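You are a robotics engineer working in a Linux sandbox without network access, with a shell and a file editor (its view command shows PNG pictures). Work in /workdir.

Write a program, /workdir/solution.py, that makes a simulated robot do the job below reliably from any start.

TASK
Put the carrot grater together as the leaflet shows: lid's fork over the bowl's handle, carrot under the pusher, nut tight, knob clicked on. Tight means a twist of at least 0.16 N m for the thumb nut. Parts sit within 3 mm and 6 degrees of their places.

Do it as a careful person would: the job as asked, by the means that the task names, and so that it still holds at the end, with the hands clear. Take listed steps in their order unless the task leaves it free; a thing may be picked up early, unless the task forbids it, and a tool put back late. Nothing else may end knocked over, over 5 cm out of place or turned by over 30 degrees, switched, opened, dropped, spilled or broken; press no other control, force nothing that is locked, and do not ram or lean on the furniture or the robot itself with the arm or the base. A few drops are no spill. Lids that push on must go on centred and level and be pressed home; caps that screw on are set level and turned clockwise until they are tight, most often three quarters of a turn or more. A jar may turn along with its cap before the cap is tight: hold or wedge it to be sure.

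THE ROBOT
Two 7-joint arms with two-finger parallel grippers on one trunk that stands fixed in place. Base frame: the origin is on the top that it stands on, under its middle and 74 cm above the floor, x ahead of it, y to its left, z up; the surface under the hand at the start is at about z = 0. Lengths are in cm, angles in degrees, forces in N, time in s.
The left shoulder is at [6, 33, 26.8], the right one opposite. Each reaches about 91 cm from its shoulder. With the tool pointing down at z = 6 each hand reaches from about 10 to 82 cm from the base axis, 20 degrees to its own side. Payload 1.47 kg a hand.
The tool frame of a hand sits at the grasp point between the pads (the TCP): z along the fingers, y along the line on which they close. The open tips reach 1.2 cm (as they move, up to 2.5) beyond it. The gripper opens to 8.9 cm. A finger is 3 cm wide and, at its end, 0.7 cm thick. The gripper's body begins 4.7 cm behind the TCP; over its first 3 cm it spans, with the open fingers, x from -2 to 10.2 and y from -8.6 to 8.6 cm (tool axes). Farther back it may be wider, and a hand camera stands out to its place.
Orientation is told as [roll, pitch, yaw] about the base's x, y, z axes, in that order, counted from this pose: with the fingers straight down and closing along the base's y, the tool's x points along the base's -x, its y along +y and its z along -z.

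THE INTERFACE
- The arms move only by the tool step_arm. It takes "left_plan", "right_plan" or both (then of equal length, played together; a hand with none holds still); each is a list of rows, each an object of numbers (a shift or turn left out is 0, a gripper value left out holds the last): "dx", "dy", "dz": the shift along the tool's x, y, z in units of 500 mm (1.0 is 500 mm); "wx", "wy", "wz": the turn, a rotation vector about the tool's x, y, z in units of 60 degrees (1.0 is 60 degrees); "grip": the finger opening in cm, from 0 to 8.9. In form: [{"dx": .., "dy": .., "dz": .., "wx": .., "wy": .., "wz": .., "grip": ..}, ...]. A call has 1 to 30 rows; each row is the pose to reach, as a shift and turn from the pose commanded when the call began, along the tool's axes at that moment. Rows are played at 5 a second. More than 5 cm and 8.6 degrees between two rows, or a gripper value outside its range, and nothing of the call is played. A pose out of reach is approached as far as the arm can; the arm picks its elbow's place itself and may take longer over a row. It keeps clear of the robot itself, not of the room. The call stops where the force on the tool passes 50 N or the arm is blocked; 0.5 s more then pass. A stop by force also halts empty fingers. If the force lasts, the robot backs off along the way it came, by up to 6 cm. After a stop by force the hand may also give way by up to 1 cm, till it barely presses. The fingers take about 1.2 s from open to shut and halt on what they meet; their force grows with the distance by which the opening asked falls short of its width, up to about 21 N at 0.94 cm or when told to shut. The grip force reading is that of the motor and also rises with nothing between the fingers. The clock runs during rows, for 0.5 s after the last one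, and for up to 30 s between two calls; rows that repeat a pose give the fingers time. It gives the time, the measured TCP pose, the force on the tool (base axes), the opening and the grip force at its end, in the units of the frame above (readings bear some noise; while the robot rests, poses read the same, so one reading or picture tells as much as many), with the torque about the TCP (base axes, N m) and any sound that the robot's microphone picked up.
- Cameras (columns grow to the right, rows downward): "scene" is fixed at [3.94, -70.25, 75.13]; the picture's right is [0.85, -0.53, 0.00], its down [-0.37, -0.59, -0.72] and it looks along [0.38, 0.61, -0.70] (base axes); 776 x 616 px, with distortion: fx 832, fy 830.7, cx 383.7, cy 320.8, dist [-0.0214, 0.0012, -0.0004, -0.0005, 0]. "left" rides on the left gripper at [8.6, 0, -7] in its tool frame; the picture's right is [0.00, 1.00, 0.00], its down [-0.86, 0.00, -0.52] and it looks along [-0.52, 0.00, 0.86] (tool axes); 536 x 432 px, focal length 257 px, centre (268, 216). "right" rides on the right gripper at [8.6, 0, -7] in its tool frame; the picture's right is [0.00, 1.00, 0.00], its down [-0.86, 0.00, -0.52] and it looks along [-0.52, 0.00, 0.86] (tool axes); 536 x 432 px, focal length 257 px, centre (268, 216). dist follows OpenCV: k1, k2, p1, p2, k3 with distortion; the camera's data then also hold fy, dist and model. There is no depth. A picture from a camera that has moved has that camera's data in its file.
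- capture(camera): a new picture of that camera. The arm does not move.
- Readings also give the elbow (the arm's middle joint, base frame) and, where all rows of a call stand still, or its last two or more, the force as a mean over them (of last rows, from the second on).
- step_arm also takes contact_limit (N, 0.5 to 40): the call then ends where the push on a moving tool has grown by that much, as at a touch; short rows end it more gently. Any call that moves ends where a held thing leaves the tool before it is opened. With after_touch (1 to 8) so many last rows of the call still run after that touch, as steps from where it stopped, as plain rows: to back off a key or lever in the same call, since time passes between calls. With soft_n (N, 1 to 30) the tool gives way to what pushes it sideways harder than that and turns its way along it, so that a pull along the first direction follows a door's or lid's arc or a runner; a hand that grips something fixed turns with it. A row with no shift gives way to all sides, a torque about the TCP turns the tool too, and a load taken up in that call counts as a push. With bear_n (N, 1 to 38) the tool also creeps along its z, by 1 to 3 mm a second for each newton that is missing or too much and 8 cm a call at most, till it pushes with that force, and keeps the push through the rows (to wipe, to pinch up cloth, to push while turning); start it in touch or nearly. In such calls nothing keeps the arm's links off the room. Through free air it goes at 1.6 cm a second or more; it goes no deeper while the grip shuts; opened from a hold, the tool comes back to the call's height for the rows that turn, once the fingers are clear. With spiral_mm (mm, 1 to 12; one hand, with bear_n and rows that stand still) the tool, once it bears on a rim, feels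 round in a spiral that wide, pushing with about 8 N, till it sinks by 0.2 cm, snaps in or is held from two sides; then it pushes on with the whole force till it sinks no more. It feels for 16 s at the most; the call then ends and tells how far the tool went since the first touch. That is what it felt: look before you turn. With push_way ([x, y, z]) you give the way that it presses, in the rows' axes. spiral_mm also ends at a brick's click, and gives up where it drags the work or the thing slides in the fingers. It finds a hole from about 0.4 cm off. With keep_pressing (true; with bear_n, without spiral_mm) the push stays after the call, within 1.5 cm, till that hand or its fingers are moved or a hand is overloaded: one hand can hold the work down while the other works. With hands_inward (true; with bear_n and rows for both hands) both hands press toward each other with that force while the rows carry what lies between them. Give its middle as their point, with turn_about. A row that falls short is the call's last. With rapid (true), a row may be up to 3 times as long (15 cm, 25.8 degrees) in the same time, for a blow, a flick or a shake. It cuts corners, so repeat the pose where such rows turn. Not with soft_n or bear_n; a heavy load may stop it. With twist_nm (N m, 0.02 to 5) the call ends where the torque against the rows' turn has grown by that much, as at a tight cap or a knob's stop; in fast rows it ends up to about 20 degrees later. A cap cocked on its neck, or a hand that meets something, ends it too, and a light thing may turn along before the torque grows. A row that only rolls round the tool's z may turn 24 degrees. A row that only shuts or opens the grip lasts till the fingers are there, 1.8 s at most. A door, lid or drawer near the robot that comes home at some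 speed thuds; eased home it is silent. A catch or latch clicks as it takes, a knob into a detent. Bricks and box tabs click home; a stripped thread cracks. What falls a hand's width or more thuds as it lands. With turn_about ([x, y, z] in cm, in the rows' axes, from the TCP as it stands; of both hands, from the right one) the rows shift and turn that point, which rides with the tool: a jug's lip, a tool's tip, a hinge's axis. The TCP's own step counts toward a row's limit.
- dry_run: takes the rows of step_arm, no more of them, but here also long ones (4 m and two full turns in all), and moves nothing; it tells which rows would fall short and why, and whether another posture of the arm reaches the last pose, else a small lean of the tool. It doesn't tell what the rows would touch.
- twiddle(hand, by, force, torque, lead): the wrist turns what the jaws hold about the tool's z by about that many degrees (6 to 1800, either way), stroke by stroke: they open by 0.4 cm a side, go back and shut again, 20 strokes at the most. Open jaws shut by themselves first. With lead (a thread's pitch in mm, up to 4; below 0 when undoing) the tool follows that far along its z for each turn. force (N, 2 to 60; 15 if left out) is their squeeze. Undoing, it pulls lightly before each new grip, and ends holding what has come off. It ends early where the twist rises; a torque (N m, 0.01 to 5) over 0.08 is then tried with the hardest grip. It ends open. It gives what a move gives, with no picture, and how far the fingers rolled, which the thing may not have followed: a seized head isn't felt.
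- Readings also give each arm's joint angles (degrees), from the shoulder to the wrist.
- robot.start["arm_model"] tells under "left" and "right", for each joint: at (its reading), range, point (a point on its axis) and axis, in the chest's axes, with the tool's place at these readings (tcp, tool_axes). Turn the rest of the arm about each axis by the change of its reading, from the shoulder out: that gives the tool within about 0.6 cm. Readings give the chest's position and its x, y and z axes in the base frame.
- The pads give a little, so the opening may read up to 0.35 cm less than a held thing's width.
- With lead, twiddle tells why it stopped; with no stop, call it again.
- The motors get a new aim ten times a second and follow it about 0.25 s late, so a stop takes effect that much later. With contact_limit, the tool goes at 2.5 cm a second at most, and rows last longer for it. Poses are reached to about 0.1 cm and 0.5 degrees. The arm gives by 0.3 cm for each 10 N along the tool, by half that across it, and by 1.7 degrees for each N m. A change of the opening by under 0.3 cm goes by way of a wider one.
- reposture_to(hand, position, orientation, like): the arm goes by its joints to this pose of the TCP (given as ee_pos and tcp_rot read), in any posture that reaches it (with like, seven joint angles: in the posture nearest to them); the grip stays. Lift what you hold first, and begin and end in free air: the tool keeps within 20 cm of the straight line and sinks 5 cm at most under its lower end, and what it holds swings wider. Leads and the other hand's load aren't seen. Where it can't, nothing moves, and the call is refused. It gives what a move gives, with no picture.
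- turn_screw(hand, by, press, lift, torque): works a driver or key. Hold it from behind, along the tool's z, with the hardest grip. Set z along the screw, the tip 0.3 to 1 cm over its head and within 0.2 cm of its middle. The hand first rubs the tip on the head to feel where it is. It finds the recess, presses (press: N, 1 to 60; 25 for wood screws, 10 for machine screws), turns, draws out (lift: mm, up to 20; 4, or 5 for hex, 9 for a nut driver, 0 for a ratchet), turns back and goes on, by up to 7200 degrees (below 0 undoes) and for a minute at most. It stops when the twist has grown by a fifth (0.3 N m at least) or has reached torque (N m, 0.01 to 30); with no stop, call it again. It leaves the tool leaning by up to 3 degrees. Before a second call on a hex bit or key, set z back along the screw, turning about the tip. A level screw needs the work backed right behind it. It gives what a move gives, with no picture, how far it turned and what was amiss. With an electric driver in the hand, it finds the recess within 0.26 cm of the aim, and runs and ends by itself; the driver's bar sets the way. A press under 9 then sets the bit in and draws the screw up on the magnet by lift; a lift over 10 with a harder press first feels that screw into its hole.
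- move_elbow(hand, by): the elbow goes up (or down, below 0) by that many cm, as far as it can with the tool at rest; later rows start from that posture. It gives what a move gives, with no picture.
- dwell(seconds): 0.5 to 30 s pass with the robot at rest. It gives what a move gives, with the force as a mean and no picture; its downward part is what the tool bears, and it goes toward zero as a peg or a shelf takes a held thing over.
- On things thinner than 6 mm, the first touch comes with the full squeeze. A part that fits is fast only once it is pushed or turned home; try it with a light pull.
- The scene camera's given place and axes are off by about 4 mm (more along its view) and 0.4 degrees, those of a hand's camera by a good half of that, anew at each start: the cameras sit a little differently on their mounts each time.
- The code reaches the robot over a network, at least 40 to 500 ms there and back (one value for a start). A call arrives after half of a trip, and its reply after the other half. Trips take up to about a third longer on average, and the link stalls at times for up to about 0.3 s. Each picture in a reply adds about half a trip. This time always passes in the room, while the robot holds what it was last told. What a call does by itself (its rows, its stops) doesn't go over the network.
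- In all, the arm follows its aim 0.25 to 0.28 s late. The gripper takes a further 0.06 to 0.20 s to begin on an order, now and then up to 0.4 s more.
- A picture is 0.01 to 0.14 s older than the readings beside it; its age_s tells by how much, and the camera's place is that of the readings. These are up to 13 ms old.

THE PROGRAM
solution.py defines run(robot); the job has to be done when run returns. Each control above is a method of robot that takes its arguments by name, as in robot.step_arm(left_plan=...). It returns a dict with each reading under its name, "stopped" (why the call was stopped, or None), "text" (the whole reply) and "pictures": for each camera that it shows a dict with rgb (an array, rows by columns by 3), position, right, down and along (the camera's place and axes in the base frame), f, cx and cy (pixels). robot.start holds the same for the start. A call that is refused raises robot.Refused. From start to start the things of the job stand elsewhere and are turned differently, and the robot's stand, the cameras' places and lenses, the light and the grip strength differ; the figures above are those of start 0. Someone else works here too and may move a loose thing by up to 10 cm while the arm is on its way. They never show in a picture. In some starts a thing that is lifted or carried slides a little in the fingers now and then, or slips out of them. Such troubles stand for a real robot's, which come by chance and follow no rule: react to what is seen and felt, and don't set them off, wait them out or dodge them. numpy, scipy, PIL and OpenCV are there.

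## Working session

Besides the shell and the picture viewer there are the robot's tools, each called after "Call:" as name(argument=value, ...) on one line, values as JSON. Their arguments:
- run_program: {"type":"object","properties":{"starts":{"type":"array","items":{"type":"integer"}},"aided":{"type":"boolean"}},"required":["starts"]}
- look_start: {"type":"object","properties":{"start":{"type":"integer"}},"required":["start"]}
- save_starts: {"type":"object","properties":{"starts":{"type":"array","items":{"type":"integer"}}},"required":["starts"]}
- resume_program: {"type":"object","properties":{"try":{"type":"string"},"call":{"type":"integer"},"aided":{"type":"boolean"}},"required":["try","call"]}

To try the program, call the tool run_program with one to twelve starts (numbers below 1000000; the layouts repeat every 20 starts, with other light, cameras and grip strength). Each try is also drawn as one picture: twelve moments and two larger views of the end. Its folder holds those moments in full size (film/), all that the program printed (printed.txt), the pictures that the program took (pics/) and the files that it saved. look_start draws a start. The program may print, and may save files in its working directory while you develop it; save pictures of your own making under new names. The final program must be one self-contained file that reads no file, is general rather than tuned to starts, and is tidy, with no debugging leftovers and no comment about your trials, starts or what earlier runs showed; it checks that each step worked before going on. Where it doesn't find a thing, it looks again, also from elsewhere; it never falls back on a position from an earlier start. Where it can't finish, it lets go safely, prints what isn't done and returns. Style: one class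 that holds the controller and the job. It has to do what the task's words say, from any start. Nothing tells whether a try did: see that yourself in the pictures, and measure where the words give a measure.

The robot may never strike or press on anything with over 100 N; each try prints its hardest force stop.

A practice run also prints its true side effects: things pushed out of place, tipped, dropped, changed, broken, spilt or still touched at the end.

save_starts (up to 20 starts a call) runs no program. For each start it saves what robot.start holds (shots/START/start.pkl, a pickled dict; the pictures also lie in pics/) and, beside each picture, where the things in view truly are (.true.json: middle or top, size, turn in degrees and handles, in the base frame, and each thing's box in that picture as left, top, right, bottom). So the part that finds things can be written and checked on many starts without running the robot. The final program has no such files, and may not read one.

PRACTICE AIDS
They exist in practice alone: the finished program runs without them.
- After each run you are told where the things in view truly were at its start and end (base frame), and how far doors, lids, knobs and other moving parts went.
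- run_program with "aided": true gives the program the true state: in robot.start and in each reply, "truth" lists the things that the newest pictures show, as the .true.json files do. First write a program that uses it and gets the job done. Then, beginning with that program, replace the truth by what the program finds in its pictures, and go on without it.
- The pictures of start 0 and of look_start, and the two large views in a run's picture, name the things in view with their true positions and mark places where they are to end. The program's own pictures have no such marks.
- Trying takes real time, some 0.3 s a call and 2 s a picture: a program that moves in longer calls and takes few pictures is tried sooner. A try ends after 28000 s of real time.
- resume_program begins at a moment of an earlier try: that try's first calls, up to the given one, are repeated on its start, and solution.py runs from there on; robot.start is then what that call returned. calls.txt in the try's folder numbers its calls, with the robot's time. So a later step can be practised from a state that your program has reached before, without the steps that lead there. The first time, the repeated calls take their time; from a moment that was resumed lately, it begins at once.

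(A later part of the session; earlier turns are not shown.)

```bash
cd /workdir && cat src/c_vision.py
```

```text
# ---------------------------------------------------------------- colours

def hues(rgb):
    """Redness, blueness and lightness, as logarithms."""
    red, green, blue = np.moveaxis(np.log(np.maximum(rgb, 0) + 6), -1, 0)
    return np.stack([red - green, blue - green, (red + green + blue) / 3], axis=-1)


def table_tint(views):
    """The hues of the table top as one camera shows them: common ones, at a set distance from the board's wood."""
    samples = np.concatenate([hues(view.rgb[::4, ::4]).reshape(-1, 3) for view in views])
    samples = samples[samples[:, 2] > np.median(samples[:, 2]) - .7]
    counts, reds, blues = np.histogram2d(*samples[:, :2].T, 200, [(-1, 1)] * 2)
    both = cv2.GaussianBlur(counts, (0, 0), 1.5) * np.roll(cv2.GaussianBlur(counts, (0, 0), 4), (-30, 29), (0, 1))
    red, blue = np.unravel_index(both.argmax(), both.shape)
    return np.median(samples[length(samples[:, :2] - (reds[red], blues[blue])) < .04], axis=0)


def likeness(rgb, tint):
    """How well each pixel suits each of the colours, from 0 to 1."""
    def over(value, softness):
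        return np.clip(.5 + value / softness, 0, 1)

    red, blue, light = np.moveaxis(hues(rgb) - tint, -1, 0)
    orange = over(np.maximum(red - .44, .845 * red + .535 * blue - .22), .08)
    green = over(-red - .3 * blue - .08, .08)
    table = over(.055 - np.hypot(red, blue), .04)
    wood = over(red - blue - .47, .08) * (1 - orange) * (1 - green)
    grey = 1 - np.maximum.reduce([orange, green, table, wood])
    dark = np.maximum(grey * over(-.05 - light, .5), over(-1.2 - light, .3) * (1 - orange) * (1 - green))
    pale, shade = grey * over(light + .85, .2), grey * over(-.55 - light, .3)
    return np.stack([np.ones_like(grey), pale, grey, dark, orange, green, grey, dark, wood + table + shade])


# ---------------------------------------------------------------- fitting models to pictures
# A view holds the picture (`rgb`), the camera (`eye`, `focal`, `centre`), the pose of its hand
# (`tool`) and the other things that stood around then (`scene`).

def altered(view, **changes):
    return Record(**{**vars(view), **changes})


def tinted(view, tint):
    """The view with its colours sorted out."""
    return altered(view, tint=tint, suits=np.float16(likeness(cv2.GaussianBlur(view.rgb, (0, 0), .7), tint)))


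def project(view, points):
    local = apply(inverse(view.eye), points)
    return view.focal * local[..., :2] / np.maximum(local[..., 2:], .1) + view.centre, local


def sight(view, pixels):
    rays = np.c_[(pixels - view.centre) / view.focal, np.ones(len(pixels))] @ view.eye[:3, :3].T
    return rays / length(rays)[:, None]


def in_picture(view, pixels, margin):
    """The lowest rows don't count: they can show the camera's housing."""
    return ((pixels > margin) & (pixels < np.multiply(view.rgb.shape[1::-1], (1, .93)) - margin)).all(axis=-1)


def outline(view, form, place):
    """The edges of a thing that a view should show: where, and between which colours."""
    eye = apply(inverse(place), view.eye[:3, 3])
    edges = np.concatenate([form.edges] + [np.reshape(s.contour(eye), (-1, 4, 3)) for s in form.drawn])
    facing = np.einsum('nij,nj->ni', edges[:, 2:], eye - edges[:, 0]) > 0
    crease = facing.all(axis=1) & ((edges[:, 2] * edges[:, 3]).sum(axis=1) < .85)
    lifted = edges[:, 0] + .012 * (edges[:, 2:] * facing[..., None]).sum(axis=1)
    pixels = project(view, apply(place, edges[:, 0]))[0]
    steps = project(view, apply(place, edges[:, 0] + edges[:, 1] * .1))[0] * 10 - pixels * 10
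    keep = (crease | (facing[:, 0] != facing[:, 1])) & in_picture(view, pixels, 4)
    points, pixels, steps = edges[keep, 0], pixels[keep], steps[keep]
    normals = steps[:, ::-1] * (1, -1) / (length(steps)[:, None] + 1e-9)
    direct = apply(place, lifted[keep]) - view.eye[:3, 3]
    rays = np.r_[direct / length(direct)[:, None],
                 sight(view, pixels - 1.5 * normals), sight(view, pixels + 1.5 * normals)]
    depth, colours = (a.reshape(3, -1) for a in cast([(form, place)] + view.scene, view.eye[:3, 3], rays))
    shown = (depth[0] > length(direct) - .03) & ~(depth[1:] < length(direct) - 2.5).any(axis=0)
    return Record(points=points[shown], pixels=pixels[shown], normals=normals[shown],
                  weights=np.minimum(length(steps[shown]) / 2, 1.5), sides=colours[1:, shown].T)


def find_edges(view, edges, reach):
    """The best few edges in the picture across each expected edge: their offsets and quality."""
    offsets = np.arange(-reach - 2.5, reach + 2.6, .5)
    across, along = edges.normals[:, None], edges.normals[:, None, ::-1] * (1, -1)
    strip = 0
    for aside in (-1.2, 0, 1.2):
        spots = (edges.pixels[:, None] + offsets[:, None] * across + aside * along).astype(np.float32)
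        strip = strip + cv2.remap(view.rgb, spots, None, cv2.INTER_CUBIC, borderMode=cv2.BORDER_REPLICATE) / 3
    slope = length(strip[:, 3:-1] - strip[:, 1:-3] + (strip[:, 4:] - strip[:, :-4]) / 2) / 2
    before, here, after = slope[:, 2:-4], slope[:, 3:-3], slope[:, 4:-2]
    peak = (here > before) & (here >= after)
    found = offsets[5:-5] + .25 * (before - after) / np.minimum(before - 2 * here + after, -1e-6)
    quality = peak * here ** 2 / (here ** 2 + (3 + .025 * strip[:, 5:-5].mean(axis=2)) ** 2)
    suits, row = .3 + .7 * likeness(strip, view.tint), np.arange(len(strip))
    sides = np.where(edges.sides == WHITE, STEEL, edges.sides)
    quality *= suits[sides[:, 0], row, 1:-9] * suits[sides[:, 1], row, 9:-1]
    best = np.argsort(-quality / (1 + (found / reach) ** 2), axis=1)[:, :4]
    return np.take_along_axis(found, best, 1), np.take_along_axis(quality, best, 1)


def edge_equations(view, edges, found, place, blur):
    """Normal equations that pull a thing (first six unknowns) and the camera onto found edges."""
    points = apply(place, edges.points)
    pixels, local = project(view, points)
    misses = found[0] - ((pixels - edges.pixels) * edges.normals).sum(axis=1)[:, None]
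    beliefs = found[1] * np.exp(-.5 * (misses / blur) ** 2)
    total = beliefs.sum(axis=1)
    miss, weights = (beliefs * misses).sum(axis=1) / (total + 1e-9), edges.weights * total / (total + .15)
    pull = np.c_[edges.normals, -(edges.normals * local[:, :2]).sum(axis=1) / local[:, 2]]
    pull *= view.focal / local[:, 2:]
    outer = pull @ view.eye[:3, :3].T
    slopes = np.c_[outer, np.radians(np.cross(points - place[:3, 3], outer)),
                   -pull, -np.radians(np.cross(local, pull))]
    weighted = slopes.T * weights / blur ** 2
    return weighted @ slopes, weighted @ miss, edges.weights @ beliefs.max(axis=1)


def fit(form, guess, views, spread, reach=6, pads=None, play=1e-6):
    """Moves a thing from `guess` onto the edges in the views.

    `spread` is the doubt in the guess along and about the outer axes, `play` that in the camera's
    mount, whose correction is `remount`. A held thing is placed in the frame of the hand, and its
    spread refers to the frame `pads`. `support` is the share of the edges that the pictures bear out.
    """
    measure = np.eye(12)
    if pads is not None:
        measure[:3, :3] = measure[3:6, 3:6] = pads[:3, :3].T
        measure[:3, 3:6] = np.radians(np.cross(pads[:3, 3] - guess[:3, 3], pads[:3, :3].T))
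    prior = measure.T @ np.diag(1 / np.square(np.r_[spread, [play] * 6])) @ measure
    place, remount = guess, pose()
    for reach in [reach] + [r for r in (6, 2.5) if r < reach]:
        traced = []
        for view in views:
            frame = pose() if pads is None else view.tool
            edges = outline(altered(view, eye=view.eye @ remount), form, frame @ place)
            if len(edges.points):
                traced.append((view, inverse(frame) @ view.eye, edges, find_edges(view, edges, reach)))
        for blur in np.geomspace(reach / 2, max(reach / 6, .7), 7):
            matrix, vector, borne = prior, prior @ np.r_[change(place, guess), change(remount, pose())], 0.
            for view, eye, edges, found in traced:
                terms = edge_equations(altered(view, eye=eye @ remount), edges, found, place, blur)
                matrix, vector, borne = matrix + terms[0], vector + terms[1], borne + terms[2]
            steps = np.linalg.solve(matrix, vector).reshape(4, 3)
            place, remount = nudged(place, *steps[:2]), remount @ pose(*steps[2:])
    expected = sum(edges.weights.sum() for _, _, edges, _ in traced)
    return Record(pose=place, remount=remount, support=borne / (expected + 3), expected=expected)


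def best(fits):
    return max(fits, key=lambda result: result.support)


def pad_frame(pinch, grip):
    """Where the pads touch a held part, with y from pad to pad and z along the part."""
    axis = apply(grip, [(pinch.x, 0, z) for z in np.linspace(pinch.low, pinch.high, 20)])
    middle = axis[length(axis - (fingertip(pinch.width) - 1) * UP).argmin()]
    return pose(middle, (0, np.degrees(np.arctan2(grip[0, 2], grip[2, 2])), 0))


def squeezed(pinch, grip):
    """A grip as the pads leave it: they centre the part and set it straight between them."""
    pads = pad_frame(pinch, grip)
    straighten = about(pads[:3, 3], np.degrees(np.cross(grip[:3, 2], pads[:3, 2])))
    return pose((0, -pads[1, 3], 0)) @ straighten @ grip


def fit_held(form, pinch, grip, views, odds):
    """Fits a held part. It has slid along the pads or swung about them if that fits better by the `odds`."""
    def slid(slide):
        return fit(form, slide @ grip, views, (.4, .03, .4, .7, 6, 4), 14, pad_frame(pinch, slide @ grip))

    pads, down = pad_frame(pinch, grip), CAMERA[:3, 1]
    firm = fit(form, grip, views, (.02, .02, .02, .3, .3, .3), pads=pads)
    slides = [pose(), pose(.6 * down), pose(-.6 * down)] + [about(pads[:3, 3], (0, turn, 0)) for turn in (-8, 8)]
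    loose = best(map(slid, slides))
    if loose.support < .45:
        loose = best([loose] + [slid(pose(-depth * grip[:3, 2])) for depth in np.arange(.8, form.radius, .8)])
    return loose if loose.support > odds * firm.support else firm


# ---------------------------------------------------------------- finding things

def staged(view, scene):
    """The view with more things in it. A coarse grid holds their `depth` and their `known` colour."""
    row, column = np.mgrid[2:view.rgb.shape[0]:4, 2:view.rgb.shape[1]:4]
    met = cast(scene, view.eye[:3, 3], sight(view, np.c_[column.ravel(), row.ravel()]))
    depth, colour = (values.reshape(row.shape) for values in met)
    return altered(view, scene=view.scene + scene, depth=np.minimum(depth, view.depth),
                   known=np.where(depth < view.depth, colour, view.known))


def screened(view, colour):
    """The view with the `open` pixels: those where a thing of that colour would stand out."""
    alike = (colour,) if colour in (ORANGE, GREEN, BLACK) else (WHITE, STEEL, CLEAR)
    free = ~np.isin(view.known, (NOTHING, FINGER) + alike)
    free = cv2.erode(np.uint8(free), np.ones((3, 3)))
    return altered(view, open=cv2.resize(free, view.rgb.shape[1::-1], interpolation=cv2.INTER_NEAREST) > 0)


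def match(kind, places, views):
    """For each pose: how well a part covers its own colours in the views, and stands out from them."""
    form, every = kind.form, len(kind.form.edges) // 150 + 1
    inner = (form.edges[:, 0] - .15 * form.edges[:, 2:].sum(axis=1))[::every]
    points = places[:, None, :3, 3] + inner @ places[:, :3, :3].transpose(0, 2, 1)
    around = np.array([spin(angle)[:2, 0] for angle in range(0, 360, 15)])
    colours = np.r_[form.colours[::every], [kind.sign[0]] * len(around)]
    weights = np.bincount(form.colours[::every])[form.colours[::every]] ** -.7
    weights = np.r_[weights / weights.sum(), [-.6 / len(around)] * len(around)]
    total, count = 0., .3
    for view in views:
        pixels = project(view, points)[0]
        halo = np.take_along_axis(pixels, (pixels @ around.T).argmax(axis=1)[..., None], 1) + 5 * around
        pixels = np.concatenate([pixels, halo], axis=1)
        inside = in_picture(view, pixels, 1)
        column, row = np.moveaxis(np.int32(pixels + .5) * inside[..., None], -1, 0)
        inside &= view.open[row, column]
        total = total + (view.suits[colours, row, column] * inside) @ weights
        count = count + inside @ np.maximum(weights, 0)
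    return total / count


def patches(view, colour, radius):
    """Rays through round patches of a colour, about `radius` wide, and the height of the ground."""
    mask = np.uint8((view.suits[colour] > .5) & view.open)
    _, labels, stats, _ = cv2.connectedComponentsWithStats(1 - mask, connectivity=4)
    mask[stats[labels, cv2.CC_STAT_AREA] < 60 * radius ** 2] = 1
    width = cv2.GaussianBlur(cv2.distanceTransform(mask, cv2.DIST_L2, 5), (0, 0), 1)
    row, column = np.nonzero((width == cv2.dilate(width, np.ones((9, 9)))) & (width > 2))
    rays, reach = sight(view, np.c_[column, row]), view.depth[row // 4, column // 4]
    size = width[row, column] * reach / view.focal / radius
    good = (size > .45) & (size < 1.9) & (rays[:, 2] < -.3)
    rays, centres = rays[good], sight(view, np.c_[column, row][good] // 4 * 4 + 2)
    return zip(rays, view.eye[2, 3] + reach[good] * centres[:, 2])


def orientations(kind, leans):
    """The ways in which a part can be turned at some leans, as far as they look different."""
    found = []
    for tip in leans:
        headings = range(0, 360 if tip % 180 else kind.period or 1, 10)
        rolls = range(0, 360 if tip % 180 and kind.period == 360 else 1, 30)
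        found += [spin(heading) @ pose(turn=(0, tip, 0)) @ spin(roll) for heading, roll in product(headings, rolls)]
    return np.array(found)


def over_rim(bowl):
    """Poses of the spindle with its foot in the bowl, where white is lost on white, and its shaft on the rim."""
    shafts = [pose((7.8, 0, 7.15), (0, 0, aside)) @ pose(turn=(0, tip, 0)) @ pose(-along * UP)
              for aside, tip, along in product(range(-40, 41, 10), (50, 60, 70), (6, 8, 10, 12))]
    return [bowl @ spin(angle) @ shafts for angle in range(0, 360, 3)]


def candidates(kind, views, fallen):
    """Batches of poses that put a part behind the patches of its colour. It may have `fallen` onto something."""
    colour, spot, radius = kind.sign
    groups = [([tip], 0) for tip in kind.leans] + [(range(10, 180, 10), lift) for lift in (0, 2.5, 5) if fallen]
    corners = np.r_[kind.form.edges[::3, 0], [(0, 0, 0)]] - spot
    rays = [(view.eye[:3, 3], *patch) for view in views for patch in patches(view, colour, radius)]
    for leans, lift in groups:
        turned = orientations(kind, leans)
        heights = lift - (turned[:, 2, :3] @ corners.T).min(axis=1, keepdims=True)
        for eye, ray, ground in rays:
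            places = turned.copy()
            places[:, :3, 3] = eye + ray * (ground + heights - eye[2]) / ray[2] - turned[:, :3, :3] @ spot
            yield places


def guesses(kind, views, batches):
    """The likeliest pose of each batch, the best first and without repeats."""
    found, kept = [], []
    for places in batches:
        scores = match(kind, places, views)
        found.append((scores.max(), places[scores.argmax()]))
    for score, place in sorted(found, key=lambda pair: -pair[0]):
        if score > .2 and all(length(place[:3, 3] - other[:3, 3]) > 1 or abs(lean(place) - lean(other)) > 8
                              for other in kept):
            kept.append(place)
    return kept


def best_views(form, place, views, count):
    """The views that show most of a thing."""
    def shown(view):
        pixels, local = project(view, apply(place, form.edges[::5, 0]))
        inside = in_picture(view, pixels, 4)
        column, row = np.int32(pixels[inside]).T // 4
        return ((view.depth[row, column] > length(local[inside]) - 3) / length(local[inside])).sum()

    return sorted(views, key=shown)[-count:]


def twins(kind, place, views):
    """The poses of a part that are easily taken for `place`."""
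    middle = apply(place, kind.form.middle)
    if lying(place):
        return [place, about(middle, (0, 0, 180)) @ place]
    if kind.period == 360:
        turned = np.array([place @ spin(angle) for angle in range(0, 360, 5)])
        return [place, turned[match(kind, turned, views).argmax()]]
    return [place @ spin(angle) for angle in np.arange(0, kind.period or 1, 23)]


def overturned(kind, place):
    """The pose turned upside down, for a part that can stand on either end."""
    return [place @ about(kind.form.middle, (180, 0, 0))] if 180 in kind.leans and not lying(place) else []


def ground_under(kind, place, scene):
    """The heights of what is under a part, counted from the part's lowest point."""
    middle, points = apply(place, kind.form.middle), apply(place, kind.form.edges[::7, 0])
    rays = (points - middle) * (.5, .5, 0) - 20 * UP
    depth = cast(scene, middle + 20 * UP, rays / length(rays)[:, None])[0]
    heights = middle[2] + 20 - 20 * depth / length(rays)
    return np.where(heights < middle[2] + 1, heights, -1).clip(-1) - min(points[:, 2].min(), place[2, 3])


def grounded(kind, place, view):
    """A part moved along the line of sight till it rests on what is under it."""
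    way = apply(place, kind.form.middle) - view.eye[:3, 3]
    return nudged(place, way * ground_under(kind, place, view.scene[1:]).max().clip(-1.5, 1.5) / min(way[2], -3))


def levelled(kind, place):
    """A part tipped about its middle into the nearest of the angles at which it can rest."""
    axis = np.cross(UP, place[:3, 2])
    rest = min(kind.leans, key=lambda angle: abs(angle - lean(place)))
    return about(apply(place, kind.form.middle), axis * (rest - lean(place)) / (length(axis) + 1e-9)) @ place


def settle(kind, guess, views):
    """Fits a part near a guess. It rests squarely on something unless it clearly looks tipped."""
    def turned(place, spread):
        fits = [fit(kind.form, twin, views, spread) for twin in twins(kind, place, views) + overturned(kind, place)]
        return max(fits, key=lambda result: result.support - .04 * (lean(result.pose) > 135))

    views = [screened(view, kind.sign[0]) for view in views]
    first = fit(kind.form, guess, views, (.7, .7, .2, .01, .01, 5), 10).pose
    result = turned(grounded(kind, levelled(kind, first), views[-1]), (.3, .3, .02, .01, .01, 8))
    tipped = best(fit(kind.form, place, views, (.3, .3, .3, 4, 4, 5)) for place in (result.pose, first))
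    sunk = ground_under(kind, tipped.pose, views[-1].scene[1:]).min() > .25
    if tipped.support > 1.12 * result.support and not sunk:
        result = turned(tipped.pose, (.2, .2, .2, 2, 2, 8))
    return altered(result, score=result.support + .5 * match(kind, result.pose[None], views)[0])


def find(kind, views, fallen=False, hints=()):
    """The best fit of a part anywhere in the views, or None. `hints` are more batches of poses to try."""
    views, trials = [screened(view, kind.sign[0]) for view in views], []
    for guess in guesses(kind, views, candidates(kind, views, fallen))[:8] + guesses(kind, views, hints)[:4]:
        near = best_views(kind.form, guess, views, 3)
        tilt = .01 if round(lean(guess), 1) in kind.leans else 5
        result = fit(kind.form, guess, near, (.7, .7, .3, tilt, tilt, 5), 9)
        trials.append((result.support + .5 * match(kind, result.pose[None], near)[0], result.pose, near))
    fits = [settle(kind, place, near) for _, place, near in sorted(trials, key=lambda trial: trial[0])[-3:]]
    return max(fits, key=lambda result: result.score, default=None)
```

```bash
cd /workdir && cat src/d_planning.py src/e_grasps.py
```

```text
# ---------------------------------------------------------------- routes

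def polar(hand, tool):
    """A tool pose as its arm sees it: radius, azimuth, height, the wrist's roll and two leans."""
    heading, offset = yaw(tool @ attitude(0)), tool[:3, 3] - BASES[hand]
    return np.r_[length(offset[:2]), bearing(offset), offset[2], wrapped(heading - bearing(offset)),
                 change(pose(), spin(-heading) @ tool @ attitude(0))[3:5]]


def from_polar(hand, values):
    radius, azimuth, height, roll, *leans = values
    return (pose(BASES[hand], (0, 0, azimuth)) @ pose((radius, 0, height), (0, 0, roll))
            @ pose(turn=(*leans, 0)) @ attitude(0))


def swing(hand, start, end, step):
    """Poses round the arm's foot from `start` to `end`, about `step` apart, that begin and end gently."""
    first = polar(hand, start)
    way = polar(hand, end) - first
    distance = length([way[0], way[2], np.radians(way[1]) * max(first[0], first[0] + way[0])])
    turn = abs(way[1] + way[3]) + length(way[4:])
    shares = np.linspace(0, 1, int(max(distance / step, turn / (2.2 + step))) + 2)[1:]
    return [from_polar(hand, first + way * share ** 2 * (3 - 2 * share)) for share in shares]


def line(start, end, step):
    """Poses along the straight way from `start` to `end`, at most `step` apart."""
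    way = change(start, end)
    count = int(max(length(way[:3]) / step, length(way[3:]) / min(2.2 + 2 * step, 8))) + 1
    return [nudged(start, *(way * share).reshape(2, 3)) for share in np.linspace(0, 1, count + 1)[1:]]


def overhead(tool, level):
    """A pose taken up to a level, and on the way out of the shadow of the arms' shoulders."""
    rise = max(level - tool[2, 3], 0)
    away = min(((tool[:3, 3] - base) * (1, 1, 0) for base in BASES.values()), key=length)
    return nudged(tool, rise * UP + away / length(away) * np.clip(19 - length(away), 0, rise))


def arch(hand, start, end, level, reach, step):
    """Poses that go up to a level, across at no more than `reach` from the arm's foot, and down."""
    first, last = overhead(start, level), overhead(end, level)
    drawn_in = [from_polar(hand, np.r_[reach, values[1:]])
                for values in (polar(hand, first), polar(hand, last)) if values[0] > reach]
    stations = [first, *drawn_in, last]
    across = [place for leg in zip(stations, stations[1:]) for place in swing(hand, *leg, step)]
    return line(start, first, step) + across + line(last, end, step)


def nearest(poses, tool):
    """The pose on a way that a tool has got to."""
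    index = min(range(len(poses)), key=lambda i: apart(poses[i], tool))
    around = poses[max(index - 1, 0):index + 2]
    return min((place for pair in zip(around, around[1:]) for place in [pair[0]] + line(*pair, .03)),
               key=lambda place: apart(place, tool))


def descent(start, end, catches):
    """Heights on the way down, close together near the catches and the end."""
    heights = [start]
    while heights[-1] > end:
        careful = any(-.35 < heights[-1] - catch < .75 for catch in (*catches, end + .1))
        heights.append(max(heights[-1] - (.09 if careful else .4), end))
    return heights


def rows(start, poses):
    """The poses as rows of step_arm."""
    steps = [change(pose(), inverse(start) @ place) / (50, 50, 50, 60, 60, 60) for place in poses]
    return [dict(zip(('dx', 'dy', 'dz', 'wx', 'wy', 'wz'), step.tolist())) for step in steps]


def gap(centres, radii, scene):
    """The least distance between some balls and a scene, up to 5 cm."""
    least = 5.
    for form, place in scene:
        local = apply(inverse(place), centres)
        near = length(local - form.middle) < form.radius + radii + least
        for solid in form.solids if near.any() else ():
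            least = min(least, (solid.distance(local[near]) - radii[near]).min())
    return least


def clearance(hand, tools, balls, scene):
    """The least distance between a scene and the balls of a hand, with its wrist, at some poses."""
    tools = np.reshape(tools, (-1, 4, 4))
    centres = tools[:, None, :3, 3] + balls[:, :3] @ tools[:, :3, :3].transpose(0, 2, 1)
    axis = tools[:, :3, 2]
    wrist = tools[:, :3, 3] - 27 * axis
    inward = BASES[hand] + 50 * UP - wrist
    inward -= axis * (inward * axis).sum(axis=1)[:, None]
    housing = wrist + 7.6 * inward / length(inward)[:, None]
    return gap(np.r_[centres.reshape(-1, 3), housing],
               np.r_[np.tile(balls[:, 3], len(tools)), np.full(len(tools), 5.5)], scene)


def route(hand, start, end, balls, scene, step, lowest):
    """The lowest clear way between two poses. It is empty if there is none."""
    room = min(1.5, clearance(hand, [start, end], balls, scene))
    levels = np.arange(max(min(start[2, 3], end[2, 3]), lowest), 50, 2.5)
    far = max(polar(hand, start)[0], polar(hand, end)[0])
    ways = product(levels, [retreat for retreat in (0, 10, 20, 30) if retreat == 0 or far - retreat > 25])
    for margin, (level, retreat) in product((room - .2, room - .7), sorted(ways, key=sum)):
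        if clearance(hand, arch(hand, start, end, level, far - retreat + 1, 1.5), balls, scene) > margin:
            return arch(hand, start, end, level, far - retreat + 1, step)
    return []


def strain(hand, tools):
    """How awkward poses are for an arm: about 1 when they are hard, and endless out of reach."""
    def beyond(excess, scale):
        return (np.maximum(excess, 0) / scale) ** 2

    offset = tools[..., :3, 3] - BASES[hand]
    wrist = offset - 27 * (tools[..., :3, 2] + UP)
    near, far = length(wrist[..., :2]), length(wrist)
    slope = np.radians(np.interp(far, (30, 45, 70), (72, 62, 30))) - np.arctan2(wrist[..., 2], near)
    slope = np.minimum(slope, np.radians(70))
    forearm = wrist * (1, 1, 0) * (np.cos(slope) / near)[..., None] - np.sin(slope)[..., None] * UP
    forearm = np.einsum('...i,...ij->...j', forearm, tools[..., :3, :3])
    roll, bend = bearing(forearm), np.degrees(np.arccos(np.clip(forearm[..., 2], -1, 1)))
    crowding = length((tools[..., :3, 3] + BASES[hand] * (-1, 1, 0))[..., :2])
    cost = ((roll / 150) ** 4 + beyond(30 - bend, 20) + beyond(bend - 100, 40) + beyond(27 - far, 8)
            + beyond(far - 45, 22) + beyond(32 - crowding, 12))
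    wound = (abs(roll) > 165) | (abs(wrapped(yaw(tools @ attitude(0)) - bearing(offset))) > 160)
    return np.where(wound | (abs(bearing(offset)) > 110) | (far > 70) | (far < 18) | (near < 12), np.inf, cost)


def viewpoint(spot, distance, heading, tilt):
    """The tool pose whose camera looks straight at `spot`."""
    return pose(spot) @ attitude(heading, tilt) @ pose(-CAMERA[:3, 3] - distance * CAMERA[:3, 2])

# ---------------------------------------------------------------- grasps

# How much room a grasp leaves: off other things, between the open fingers, and for the rest of the hand.
CARE = (Record(margin=.7, spare=2.2, slack=.07, cost=0), Record(margin=.4, spare=2, slack=.025, cost=.2),
        Record(margin=.1, spare=1.2, slack=0, cost=.8))


def holds(pinch, toppled):
    """Ways to hold a part with the camera toward its x axis: their cost, and the tool in its frame."""
    end, axis = fingertip(pinch.width), np.arange(pinch.low, pinch.high, .05)[:, None] * UP
    tilts = (35, 45, 55, 70, 90, 110, 125, 140) if toppled else (0, 15, 30, 40, 50)
    for tilt, tip in product(np.unique(np.outer(tilts, (-1, 1))), pinch.tips):
        for past in (.8, .4, 0, -.4) if toppled else (min(abs(tilt) / 40, .75),):
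            middle = (-past * np.sign(tilt), 0, tip + 1.5 * abs(np.sin(np.radians(tilt))))
            hold = pose(middle) @ attitude(0, tilt) @ pose(-end * UP)
            across, _, along = apply(inverse(hold), axis).T
            contact = .05 * ((abs(across) < 1.5) & (along < end - .1) & (along > end - 3.5)).sum()
            look = apply(hold, CAMERA[:3, 3]) - middle
            end_on = abs(look[2]) > .94 * length(look)      # the camera couldn't tell how the part leans
            if contact > .5:
                yield .4 / contact + .02 * pinch.tips.index(tip) + .5 * end_on, hold


def tip_height(pinch, grip):
    """The height of the fingers' lowest corner over the foot of a held part."""
    end = fingertip(pinch.width)
    return apply(inverse(grip), [(-1.5, 0, end), (1.5, 0, end)])[:, 2].min()


def slant(tools):
    """The cost of a hand that leans, and more so if that puts its camera low."""
    tilt = np.degrees(np.arccos(np.clip(-tools[..., 2, 2], -1, 1)))
    return np.where(tilt < 68, .3 * (tilt / 45) ** 2 + .2 * (tools[..., 2, 0] < -.1), np.inf)


def grasps(form, pinch, start, goals, ground, others, reluctance, fits):
    """Grasps that take a part from `start` to one of the `goals`, the easiest first.

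    The hand may come close to the `ground` but should keep off the `others`.
    `reluctance(hand, tool)` adds to the cost of a grasp.
    `fits(hand, balls, grip, goal)` tells whether there is room for the hand at a goal.
    """
    def upper_side(place, hold):
        return bearing(place[2, :2]) + 180 * (hold[0, 2] > 0)

    costs, options, done = [], [], set()
    for cost, hold in holds(pinch, lean(start) > 45):
        for turn, hand in product([upper_side(start, hold)] if lying(start) else range(0, 360, 15), BASES):
            grasp = pose((pinch.x, 0, 0), (0, 0, turn)) @ hold
            if np.isfinite(slant(start @ grasp)):
                rolled = np.array(goals) @ spin((upper_side(goals[0], hold) - turn) * lying(goals[0]))
                total = cost + reluctance(hand, start @ grasp) + strain(hand, start @ grasp)
                costs.append([total + strain(hand, rolled @ grasp) + slant(rolled @ grasp) + care.cost for care in CARE])
                options.append((hand, grasp, rolled))
    costs, itself = np.array(costs), [(form, start)]
    hover = max(apply(start, form.edges[:, 0])[:, 2].max() / 2, 5)
    balls = [[hand_balls(pinch.width + spare, care.slack) for spare in (.5, 1, care.spare)] for care in CARE]

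    @cache
    def room(option, level):
        (hand, grasp, _), (narrow, _, wide) = options[option], balls[level]
        tools = [raised(start @ grasp, height) for height in (0, 1, 2.5, hover)]
        return (clearance(hand, tools[0], narrow, ground + itself) > .1
                and clearance(hand, tools, wide, others) > CARE[level].margin
                and clearance(hand, tools, wide, ground + itself) > .1)

    for index in np.argsort(costs, axis=None)[:np.isfinite(costs).sum()]:
        option, level, goal = np.unravel_index(index, costs.shape)
        hand, grasp, rolled = options[option]
        if option not in done and room(option, level) and fits(hand, balls[level][1], inverse(grasp), rolled[goal]):
            done.add(option)
            yield Record(hand=hand, pinch=pinch, opening=pinch.width + CARE[level].spare, grip=inverse(grasp),
                         tool=start @ grasp, hover=raised(start @ grasp, hover), goal=rolled[goal],
                         cost=costs[option, level, goal])


def free_places(kind, place, ground, others):
    """For each of the roomiest spots on the board and the table, the poses in which a part can lie there."""
    def crowding(spot):
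        return length(spot - (38, 0, 0)) / 10 - gap(spot[None], np.array([kind.form.radius + 5]), others)

    middle = apply(place, kind.form.middle)
    for spot in sorted(np.array(list(product(range(22, 56, 3), range(-21, 22, 3), middle[2:]))), key=crowding):
        places = []
        for turn in range(0, 360, 30):
            turned = pose(spot, (0, 0, turn)) @ pose(-middle) @ place
            heights, balls = ground_under(kind, turned, ground), load_balls(kind.form, turned)
            if np.ptp(heights) < .5 and gap(balls[:, :3], balls[:, 3], others) > 2:
                places.append(raised(turned, heights.max()))
        if places:
            yield places
```

```bash
cd /workdir && head -c 19000 src/f_job.py
```

```text
# ---------------------------------------------------------------- the job

STEPS = ('spindle', 'disc', 'lid', 'carrot', 'pusher', 'crank', 'nut', 'knob')
LOOKOUTS = {  # the spot on the table, and the heading and tilt of the hand
    'right': (((42, -5), 20, -31), ((18, -10), 30, -10), ((45, -35), 0, -31), ((20, -42), -20, 0)),
    'left': (((48, 35), 0, -31), ((50, 8), -40, -31), ((22, 8), -30, -10), ((22, 35), 0, 0))}
PARKED = {hand: from_polar(hand, (32, 50 * np.sign(base[1]), 32, 0, 0, 0)) for hand, base in BASES.items()}

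# A part that keeps catching is tried with these shifts (toward the camera, aside) and steps of turn.
TRIALS = ((0, 0, 0), (0, 0, 0), (-.12, 0, 0), (0, 0, 1), (.12, 0, 0), (0, 0, -1), (0, .12, 0), (0, -.12, 0),
          (-.24, 0, 0), (0, 0, 2), (.24, 0, 0), (0, 0, -2), (-.12, .12, 1), (.12, -.12, -1), (-.12, -.12, -1),
          (.12, .12, 1))

TIGHT = .16
THREAD = .55


class GraterJob:
    """Drives the robot and does the job. A step that fails raises RuntimeError and is tried again."""

    def __init__(self, robot):
        self.robot, self.readings = robot, robot.start
        self.aim = {hand: self.tool(hand) for hand in BASES}
        self.mount = dict.fromkeys(BASES, CAMERA)
        self.tint = {}
        self.parked = set()
        self.ground = [(TOP, pose((40, 0, 2), (0, 0, -90)))]
        self.room = list(FIXTURES)
        self.places = {}            # the pose of each part that is known and not in a hand
        self.clues = {}             # where a lost part last was
        self.built = ['bowl']
        self.touched = False        # whether the grater was worked on since it was last looked over
        self.load = None            # the part in a hand
        self.grasp = None           # the latest plan
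        self.spoilt = []            # plans that went wrong

    # ------------------------------------------------------------ what is known

    def tool(self, hand):
        turn = Rotation.from_euler('xyz', self.readings[hand + '_tcp_rot'], degrees=True)
        return pose(self.readings[hand + '_ee_pos'], turn.as_rotvec(degrees=True)) @ attitude(180)

    def opening(self, hand):
        return self.readings[hand + '_grip_width']

    def carries(self, hand):
        return self.load is not None and self.load.hand == hand

    def things(self, names):
        return [(PARTS[name].form, self.places[name]) for name in names if name in self.places]

    def scene(self, without=None):
        return self.ground + self.room + self.things(name for name in self.places if name != without)

    def seat(self, name, height=0, mate=None):
        """A part's place, or one `height` over it, as set by the part that it meets."""
        mate = mate or PARTS[name].catches[-1][1]
        return self.places[mate] @ inverse(PARTS[mate].seat) @ PARTS[name].seat @ pose(height * UP)

    def base(self):
        """The part that best shows where the grater stands."""
        return 'lid' if 'lid' in self.built else 'bowl'

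    def shift(self, names, motion):
        self.places.update({name: motion @ self.places[name] for name in names if name in self.places})

    def lose(self, name, place):
        self.places.pop(name, None)
        self.clues[name] = place[:3, 3] * (1, 1, 0)

    # ------------------------------------------------------------ moving

    def play(self, hand, poses, **options):
        """Moves a hand through the poses. Tells whether it got to the last one."""
        poses = list(poses) + [poses[-1]]
        self.parked.discard(hand)
        for first in range(0, len(poses), 30):
            chunk, start = poses[first:first + 30], self.aim[hand]
            self.readings = self.robot.step_arm(**{hand + '_plan': rows(start, chunk)}, **options)
            tool = self.tool(hand)
            aim = nearest([start] + chunk, tool) if self.readings['stopped'] else chunk[-1]
            error = change(aim, tool)
            short = length(error[:3]) > .8 or length(error[3:]) > 3
            self.aim[hand] = tool if short else nudged(aim, *(.15 * error).reshape(2, 3))
            self.check_load()
            if short or self.readings['stopped']:
                return False
        return True

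    def check_load(self):
        load = self.load
        if load:
            load.clicked |= 'snap' in self.readings['text']
            if self.opening(load.hand) < load.pinch.width - .55:
                self.load = None
                self.lose(load.name, self.tool(load.hand) @ load.grip)
                self.rise(load.hand)
                raise RuntimeError(f'the {load.name} slipped out of the fingers')

    def move(self, hand, goal, step, **options):
        return self.play(hand, line(self.aim[hand], goal, step), **options)

    def lift(self, hand, height):
        self.move(hand, raised(self.aim[hand], height), .8 if self.carries(hand) else 2)

    def rise(self, hand, room=1):
        """Opens an empty hand a little and takes it straight up, clear of the grater."""
        self.set_grip(hand, min(self.opening(hand) + room, WIDE))
        self.lift(hand, max(22 - self.aim[hand][2, 3], 5))

    def set_grip(self, hand, opening):
        if abs(opening - self.opening(hand)) > .3:
            self.readings = self.robot.step_arm(**{hand + '_plan': [{'grip': float(opening)}]})

    def empty_way(self, hand, goal, opening, step):
        lowest = 21 if length((goal - self.aim[hand])[:3, 3]) > 5 else 0
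        return route(hand, self.aim[hand], goal, hand_balls(opening), self.scene(), step, lowest)

    def loaded_way(self, load, start, goal, step):
        balls = np.r_[hand_balls(load.pinch.width), load_balls(load.kind.form, load.grip)]
        return route(load.hand, start, goal, balls, self.scene(load.name), step, 0)

    def travel(self, hand, goal, alone=True):
        """Takes a hand to a pose by a clear way. A load is carried low and slowly."""
        if alone:
            self.make_room(hand)
        for _ in range(3):
            if self.carries(hand):
                poses = self.loaded_way(self.load, self.aim[hand], goal, 1)
            else:
                poses = self.empty_way(hand, goal, self.opening(hand), 3)
            arrived = poses and self.play(hand, poses)
            if not arrived or self.readings[hand + '_elbow'][2] < 48:
                self.readings = self.robot.move_elbow(hand=hand, by=20)
            if arrived:
                return
        raise RuntimeError(f'the {hand} hand found no way')

    def reaches(self, hand, *legs):
        """Whether the arm can follow some ways, one after the other."""
        poses = [place for leg in legs for place in leg]
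        plan = rows(self.aim[hand], poses[::-(len(poses) // 31 + 1)][::-1])
        with suppress(self.robot.Refused):
            return all(legs) and f'{hand} hand would fall short' not in self.robot.dry_run(**{hand + '_plan': plan})
        return False

    def park(self, hand):
        if hand not in self.parked:
            self.travel(hand, PARKED[hand], alone=False)
            self.readings = self.robot.move_elbow(hand=hand, by=20)
            self.parked.add(hand)

    def make_room(self, hand):
        self.park('left' if hand == 'right' else 'right')

    def unwind(self, hand):
        """Rolls the wrist away from the nearer end of its range."""
        roll = self.readings[hand + '_joint angles'][6] * self.robot.start['arm_model'][hand]['axis'][6][2]
        self.move(hand, nudged(self.aim[hand], turn=(0, 0, -roll / 3)), 3)

    # ------------------------------------------------------------ looking

    def snapshot(self, hand):
        picture, tool = self.robot.capture(camera=hand)['pictures'][hand], self.tool(hand)
        return Record(hand=hand, rgb=np.float32(picture['rgb']), tool=tool, opening=self.opening(hand),
                      focal=picture['f'], centre=np.array([picture['cx'], picture['cy']]) - .5)

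    def snapshots(self, hand, tools):
        """Pictures from those of the poses that an empty hand can get to."""
        shots = []
        for tool in tools:
            if np.isfinite(strain(hand, tool)) and clearance(hand, tool, hand_balls(WIDE), self.scene()) > 1:
                with suppress(RuntimeError):
                    self.travel(hand, tool)
                    self.set_grip(hand, WIDE)
                    shots.append(self.snapshot(hand))
        return shots

    def views(self, shots, scene):
        """Snapshots made ready for fitting, with the things that could hide something in them."""
        return [staged(tinted(altered(shot, eye=shot.tool @ self.mount[shot.hand], scene=[], depth=np.inf,
                                      known=NOTHING), self.tint[shot.hand]),
                       [(fingers(shot.opening), shot.tool)] + scene) for shot in shots]

    def lookouts(self, hand, turn=0):
        return [viewpoint((*spot, 0), 37, heading + turn, tilt) for spot, heading, tilt in LOOKOUTS[hand]]

    def survey(self):
        """Finds the bowl, the room about it and the loose parts, and calibrates both cameras."""
        self.unwind('left')
        self.park('left')
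        self.unwind('right')
        self.places, shots = {}, []
        for hand in LOOKOUTS:
            own = self.snapshots(hand, self.lookouts(hand))
            if not own:
                raise RuntimeError(f'the {hand} hand could not look round')
            self.tint[hand] = table_tint(own)
            if not ('bowl' in self.places or self.locate('bowl', self.views(own, self.scene())) or self.search('bowl')):
                raise RuntimeError('the bowl was not found')
            self.calibrate(hand, own)
            shots += own
        self.furnish(shots)
        views = self.views(shots, self.scene())
        for name in ('lid', 'disc', 'spindle', 'crank', 'pusher', 'carrot', 'knob', 'nut'):
            if self.locate(name, views):
                views = [staged(view, self.things([name])) for view in views]
        for name in STEPS:
            if name not in self.places:
                self.search(name)

    def calibrate(self, hand, shots):
        """Finds how a camera sits on its hand, from views of the bowl from all round."""
        bowl = self.places['bowl']
        rim = apply(bowl, 4.8 * UP)
        tools = [viewpoint(rim, 18, bearing(rim - BASES[hand]) + roll, tilt)
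                 for roll, tilt in ((-100, -10), (-30, -31), (30, 10), (100, -10))]
        shots = shots + self.snapshots(hand, [raised(tool, 20 - tool[2, 3]) for tool in tools])
        kind, views = PARTS['bowl'], [screened(view, STEEL) for view in self.views(shots, self.ground)]
        result = best(fit(kind.form, guess, views, (1, 1, .02, .001, .001, 5), 14, play=.3)
                      for guess in twins(kind, upright(raised(bowl, 1 - bowl[2, 3])), views))
        if result.support < .5:
            raise RuntimeError(f'the {hand} camera could not be calibrated')
        self.mount[hand], self.places['bowl'] = self.mount[hand] @ result.remount, result.pose
        self.ground = [(TOP, result.pose), (BOARD, result.pose)]

    def furnish(self, shots):
        """Adds what stands behind the board to the room."""
        board = self.ground[-1][1]
        views = best_views(LEAFLET, board @ LEAFLET_PLACE, self.views(shots, []), 3)
        leaflet = best(fit(LEAFLET, board @ pose((aside, 0, 0)) @ LEAFLET_PLACE, views, (1, 2, .3, .1, .5, 2), 14)
                       for aside in range(-8, 9, 2))
        self.room = FIXTURES + [(PEG, board), (WALL, board), (LEAFLET_BULK, leaflet.pose)]

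    def locate(self, name, views, fallen=False):
        hints = over_rim(self.places['bowl']) if fallen and name == 'spindle' else ()
        result = find(PARTS[name], views, fallen, hints)
        if result is None or result.score < .7:
            return False
        self.places[name] = result.pose
        return True

    def search(self, name):
        """Looks for a part, first from three sides where it last was and then from all over the table."""
        rounds = [(hand, [tool]) for turn in (0, 40, -40) for hand in self.tint for tool in self.lookouts(hand, turn)]
        if name in self.clues:
            spot = self.clues[name]
            hand = min(BASES, key=lambda hand: length(spot - BASES[hand]) + 15 * (hand in self.parked))
            rounds.insert(0, (hand, [viewpoint(spot, 34, bearing(spot - BASES[hand]) + roll, -15)
                                     for roll in (-70, 0, 70)]))
        return any(self.locate(name, self.views(self.snapshots(hand, tools), self.scene()), name != 'bowl')
                   for hand, tools in rounds)

    def spot(self, name, hand):
        """Looks at a loose part from where the hand is."""
        result = settle(PARTS[name], self.places[name], self.views([self.snapshot(hand)], self.scene(name)))
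        if result.score < .7 and result.expected > 50:
            self.lose(name, self.places[name])
            raise RuntimeError(f'the {name} is not where it was')
        self.places[name] = result.pose

    def confirm(self, name, hand):
        """Looks whether a part is still there, now that the fingers are about it."""
        views = self.views([self.snapshot(hand)], self.scene(name))
        result = fit(PARTS[name].form, self.places[name], views, (.15, .15, .05, .3, .3, 1))
        if result.support < .3 and result.expected > 50:
            self.lose(name, self.places[name])
            raise RuntimeError(f'the {name} is not between the fingers')
        self.places[name] = result.pose

    def refit(self, name, shots, hiding=()):
        """Fits a built-in part again. Tells whether the pictures leave no doubt that it is there."""
        kind, place = PARTS[name], self.places[name]
        views = self.views(shots, self.things(set(self.places) - {name}) + list(hiding))
        result = fit(kind.form, place, views, PLAY[name])
        if len(shots) > 1:
            guesses = twins(kind, place, views) if name == 'spindle' else [place]
            result = best([result] + [fit(kind.form, guess, views, PLAY[name], 14) for guess in guesses])
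        if result.support > .4 and result.expected > 20:
            motion = upright(result.pose) @ inverse(upright(place))
            self.shift(self.built if name == self.base() else (), raised(motion, -motion[2, 3]))
            self.places[name] = result.pose
        return result.support > (.35 if len(shots) > 1 else .22) or result.expected < 60

    def watch_load(self, mate=None, odds=1.4):
        """Looks how the load sits in the fingers, and where the part is that it has to meet."""
        load, shot = self.load, self.snapshot(self.load.hand)
        result = fit_held(load.kind.form, load.pinch, load.grip, self.views([shot], self.things(self.built)), odds)
        if result.support < .33:
            raise RuntimeError(f'the {load.name} does not look right in the fingers')
        load.grip = result.pose
        if mate and not self.refit(mate, [shot], [(load.kind.form, shot.tool @ load.grip)]):
            raise RuntimeError(f'the {mate} is not where it was')

    def look_over(self):
        """Looks at the grater from several sides and fits its parts again. Returns the snapshots."""
        hand = min(BASES, key=lambda hand: hand in self.parked)
        for _ in range(2):
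            bowl = self.places['bowl']
            tools = [bowl @ pose(22 * UP) @ attitude(heading) for heading in (30, 105, 180)]
            tools = min(tools, tools[::-1], key=lambda order: apart(order[0], self.aim[hand]))
            shots = self.snapshots(hand, tools)
            if shots and self.refit(self.base(), shots):
                for name in self.built:
                    if name in PLAY and name != self.base():
                        self.places[name][:2, 3] = self.places[self.base()][:2, 3]
                        self.refit(name, shots)
                return shots
            self.find_grater()
        raise RuntimeError('the grater could not be made out')

    def find_grater(self):
        """Searches for the bowl after it has been pushed aside. What is built into it goes along."""
        before = {name: self.places.pop(name) for name in self.built}
        self.lose('bowl', before['bowl'])
        motion = upright(self.places['bowl']) @ inverse(before['bowl']) if self.search('bowl') else pose()
        self.places.update(before)
        self.shift(self.built, raised(motion, -motion[2, 3]))

    def height_over_seat(self, name, shots, heights):
        """Looks for a part at some heights over its seat. Returns its height, or infinity if it is amiss."""
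        kind, seat = PARTS[name], self.seat(name)
        views = [screened(view, kind.sign[0]) for view in self.views(shots, self.things(set(self.built) - {name}))]
        start = pose(seat[:3, 3], (0, 0, yaw(self.places.get(name, seat))))
        result = best(fit(kind.form, guess, views, (.1, .1, .1, 1, 1, 3))
                      for height in heights for guess in twins(kind, raised(start, height), views))
        if result.support < (.18 if name == 'carrot' else .42):     # the carrot is deep in the chute's shade
            self.lose(name, seat)
            return np.inf
        self.places[name] = result.pose
        offset = result.pose[:3, 3] - seat[:3, 3]
        return offset[2] if length(offset[:2]) < .45 and lean(result.pose) < 7 else np.inf

    def sits(self, name):
        """Looks the grater over, and tells whether a part sits in its place."""
        shots, self.touched = self.look_over(), False
        if name in self.places and length((self.places[name] - self.seat(name))[:2, 3]) > 2:
            return False
        return self.height_over_seat(name, shots, [0] + [catch for catch, _ in PARTS[name].catches]) < .35

    # ------------------------------------------------------------ picking a part up

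    def goals(self, name):
        """The poses in which a part can go onto its seat."""
        kind = PARTS[name]
        turns = np.arange(0, 360, 15)
        if kind.key:
            turns = yaw(self.places[kind.key[0]]) + np.arange(0, 360, kind.key[1])
        if kind.period == 360:
            turns = [min(turns, key=lambda turn: abs(wrapped(turn - yaw(self.places['bowl']))))]
        return [pose(self.seat(name)[:3, 3], (0, 0, turn)) for turn in turns]

    def drop(self, name, grip):
        """How far over its seat a part has to be let go, since the fingers can't enter the chute."""
        height, mate = PARTS[name].catches[0]
        return max(height + .3 - tip_height(PARTS[name].pinches[0], grip), 0) if mate == 'lid' else 0

    def stops(self, name, grip, goal):
        """Poses of the hand on a part's way down to its seat."""
        heights = np.linspace(PARTS[name].catches[0][0] + 1.5, self.drop(name, grip), 6)
        ends = [pose(goal[:3, 3], (0, 0, yaw(self.places['bowl'])))] if name == 'crank' else []
        return [place @ inverse(grip) for place in [raised(goal, height) for height in heights] + ends]

    def options(self, name, start, pinch,
```

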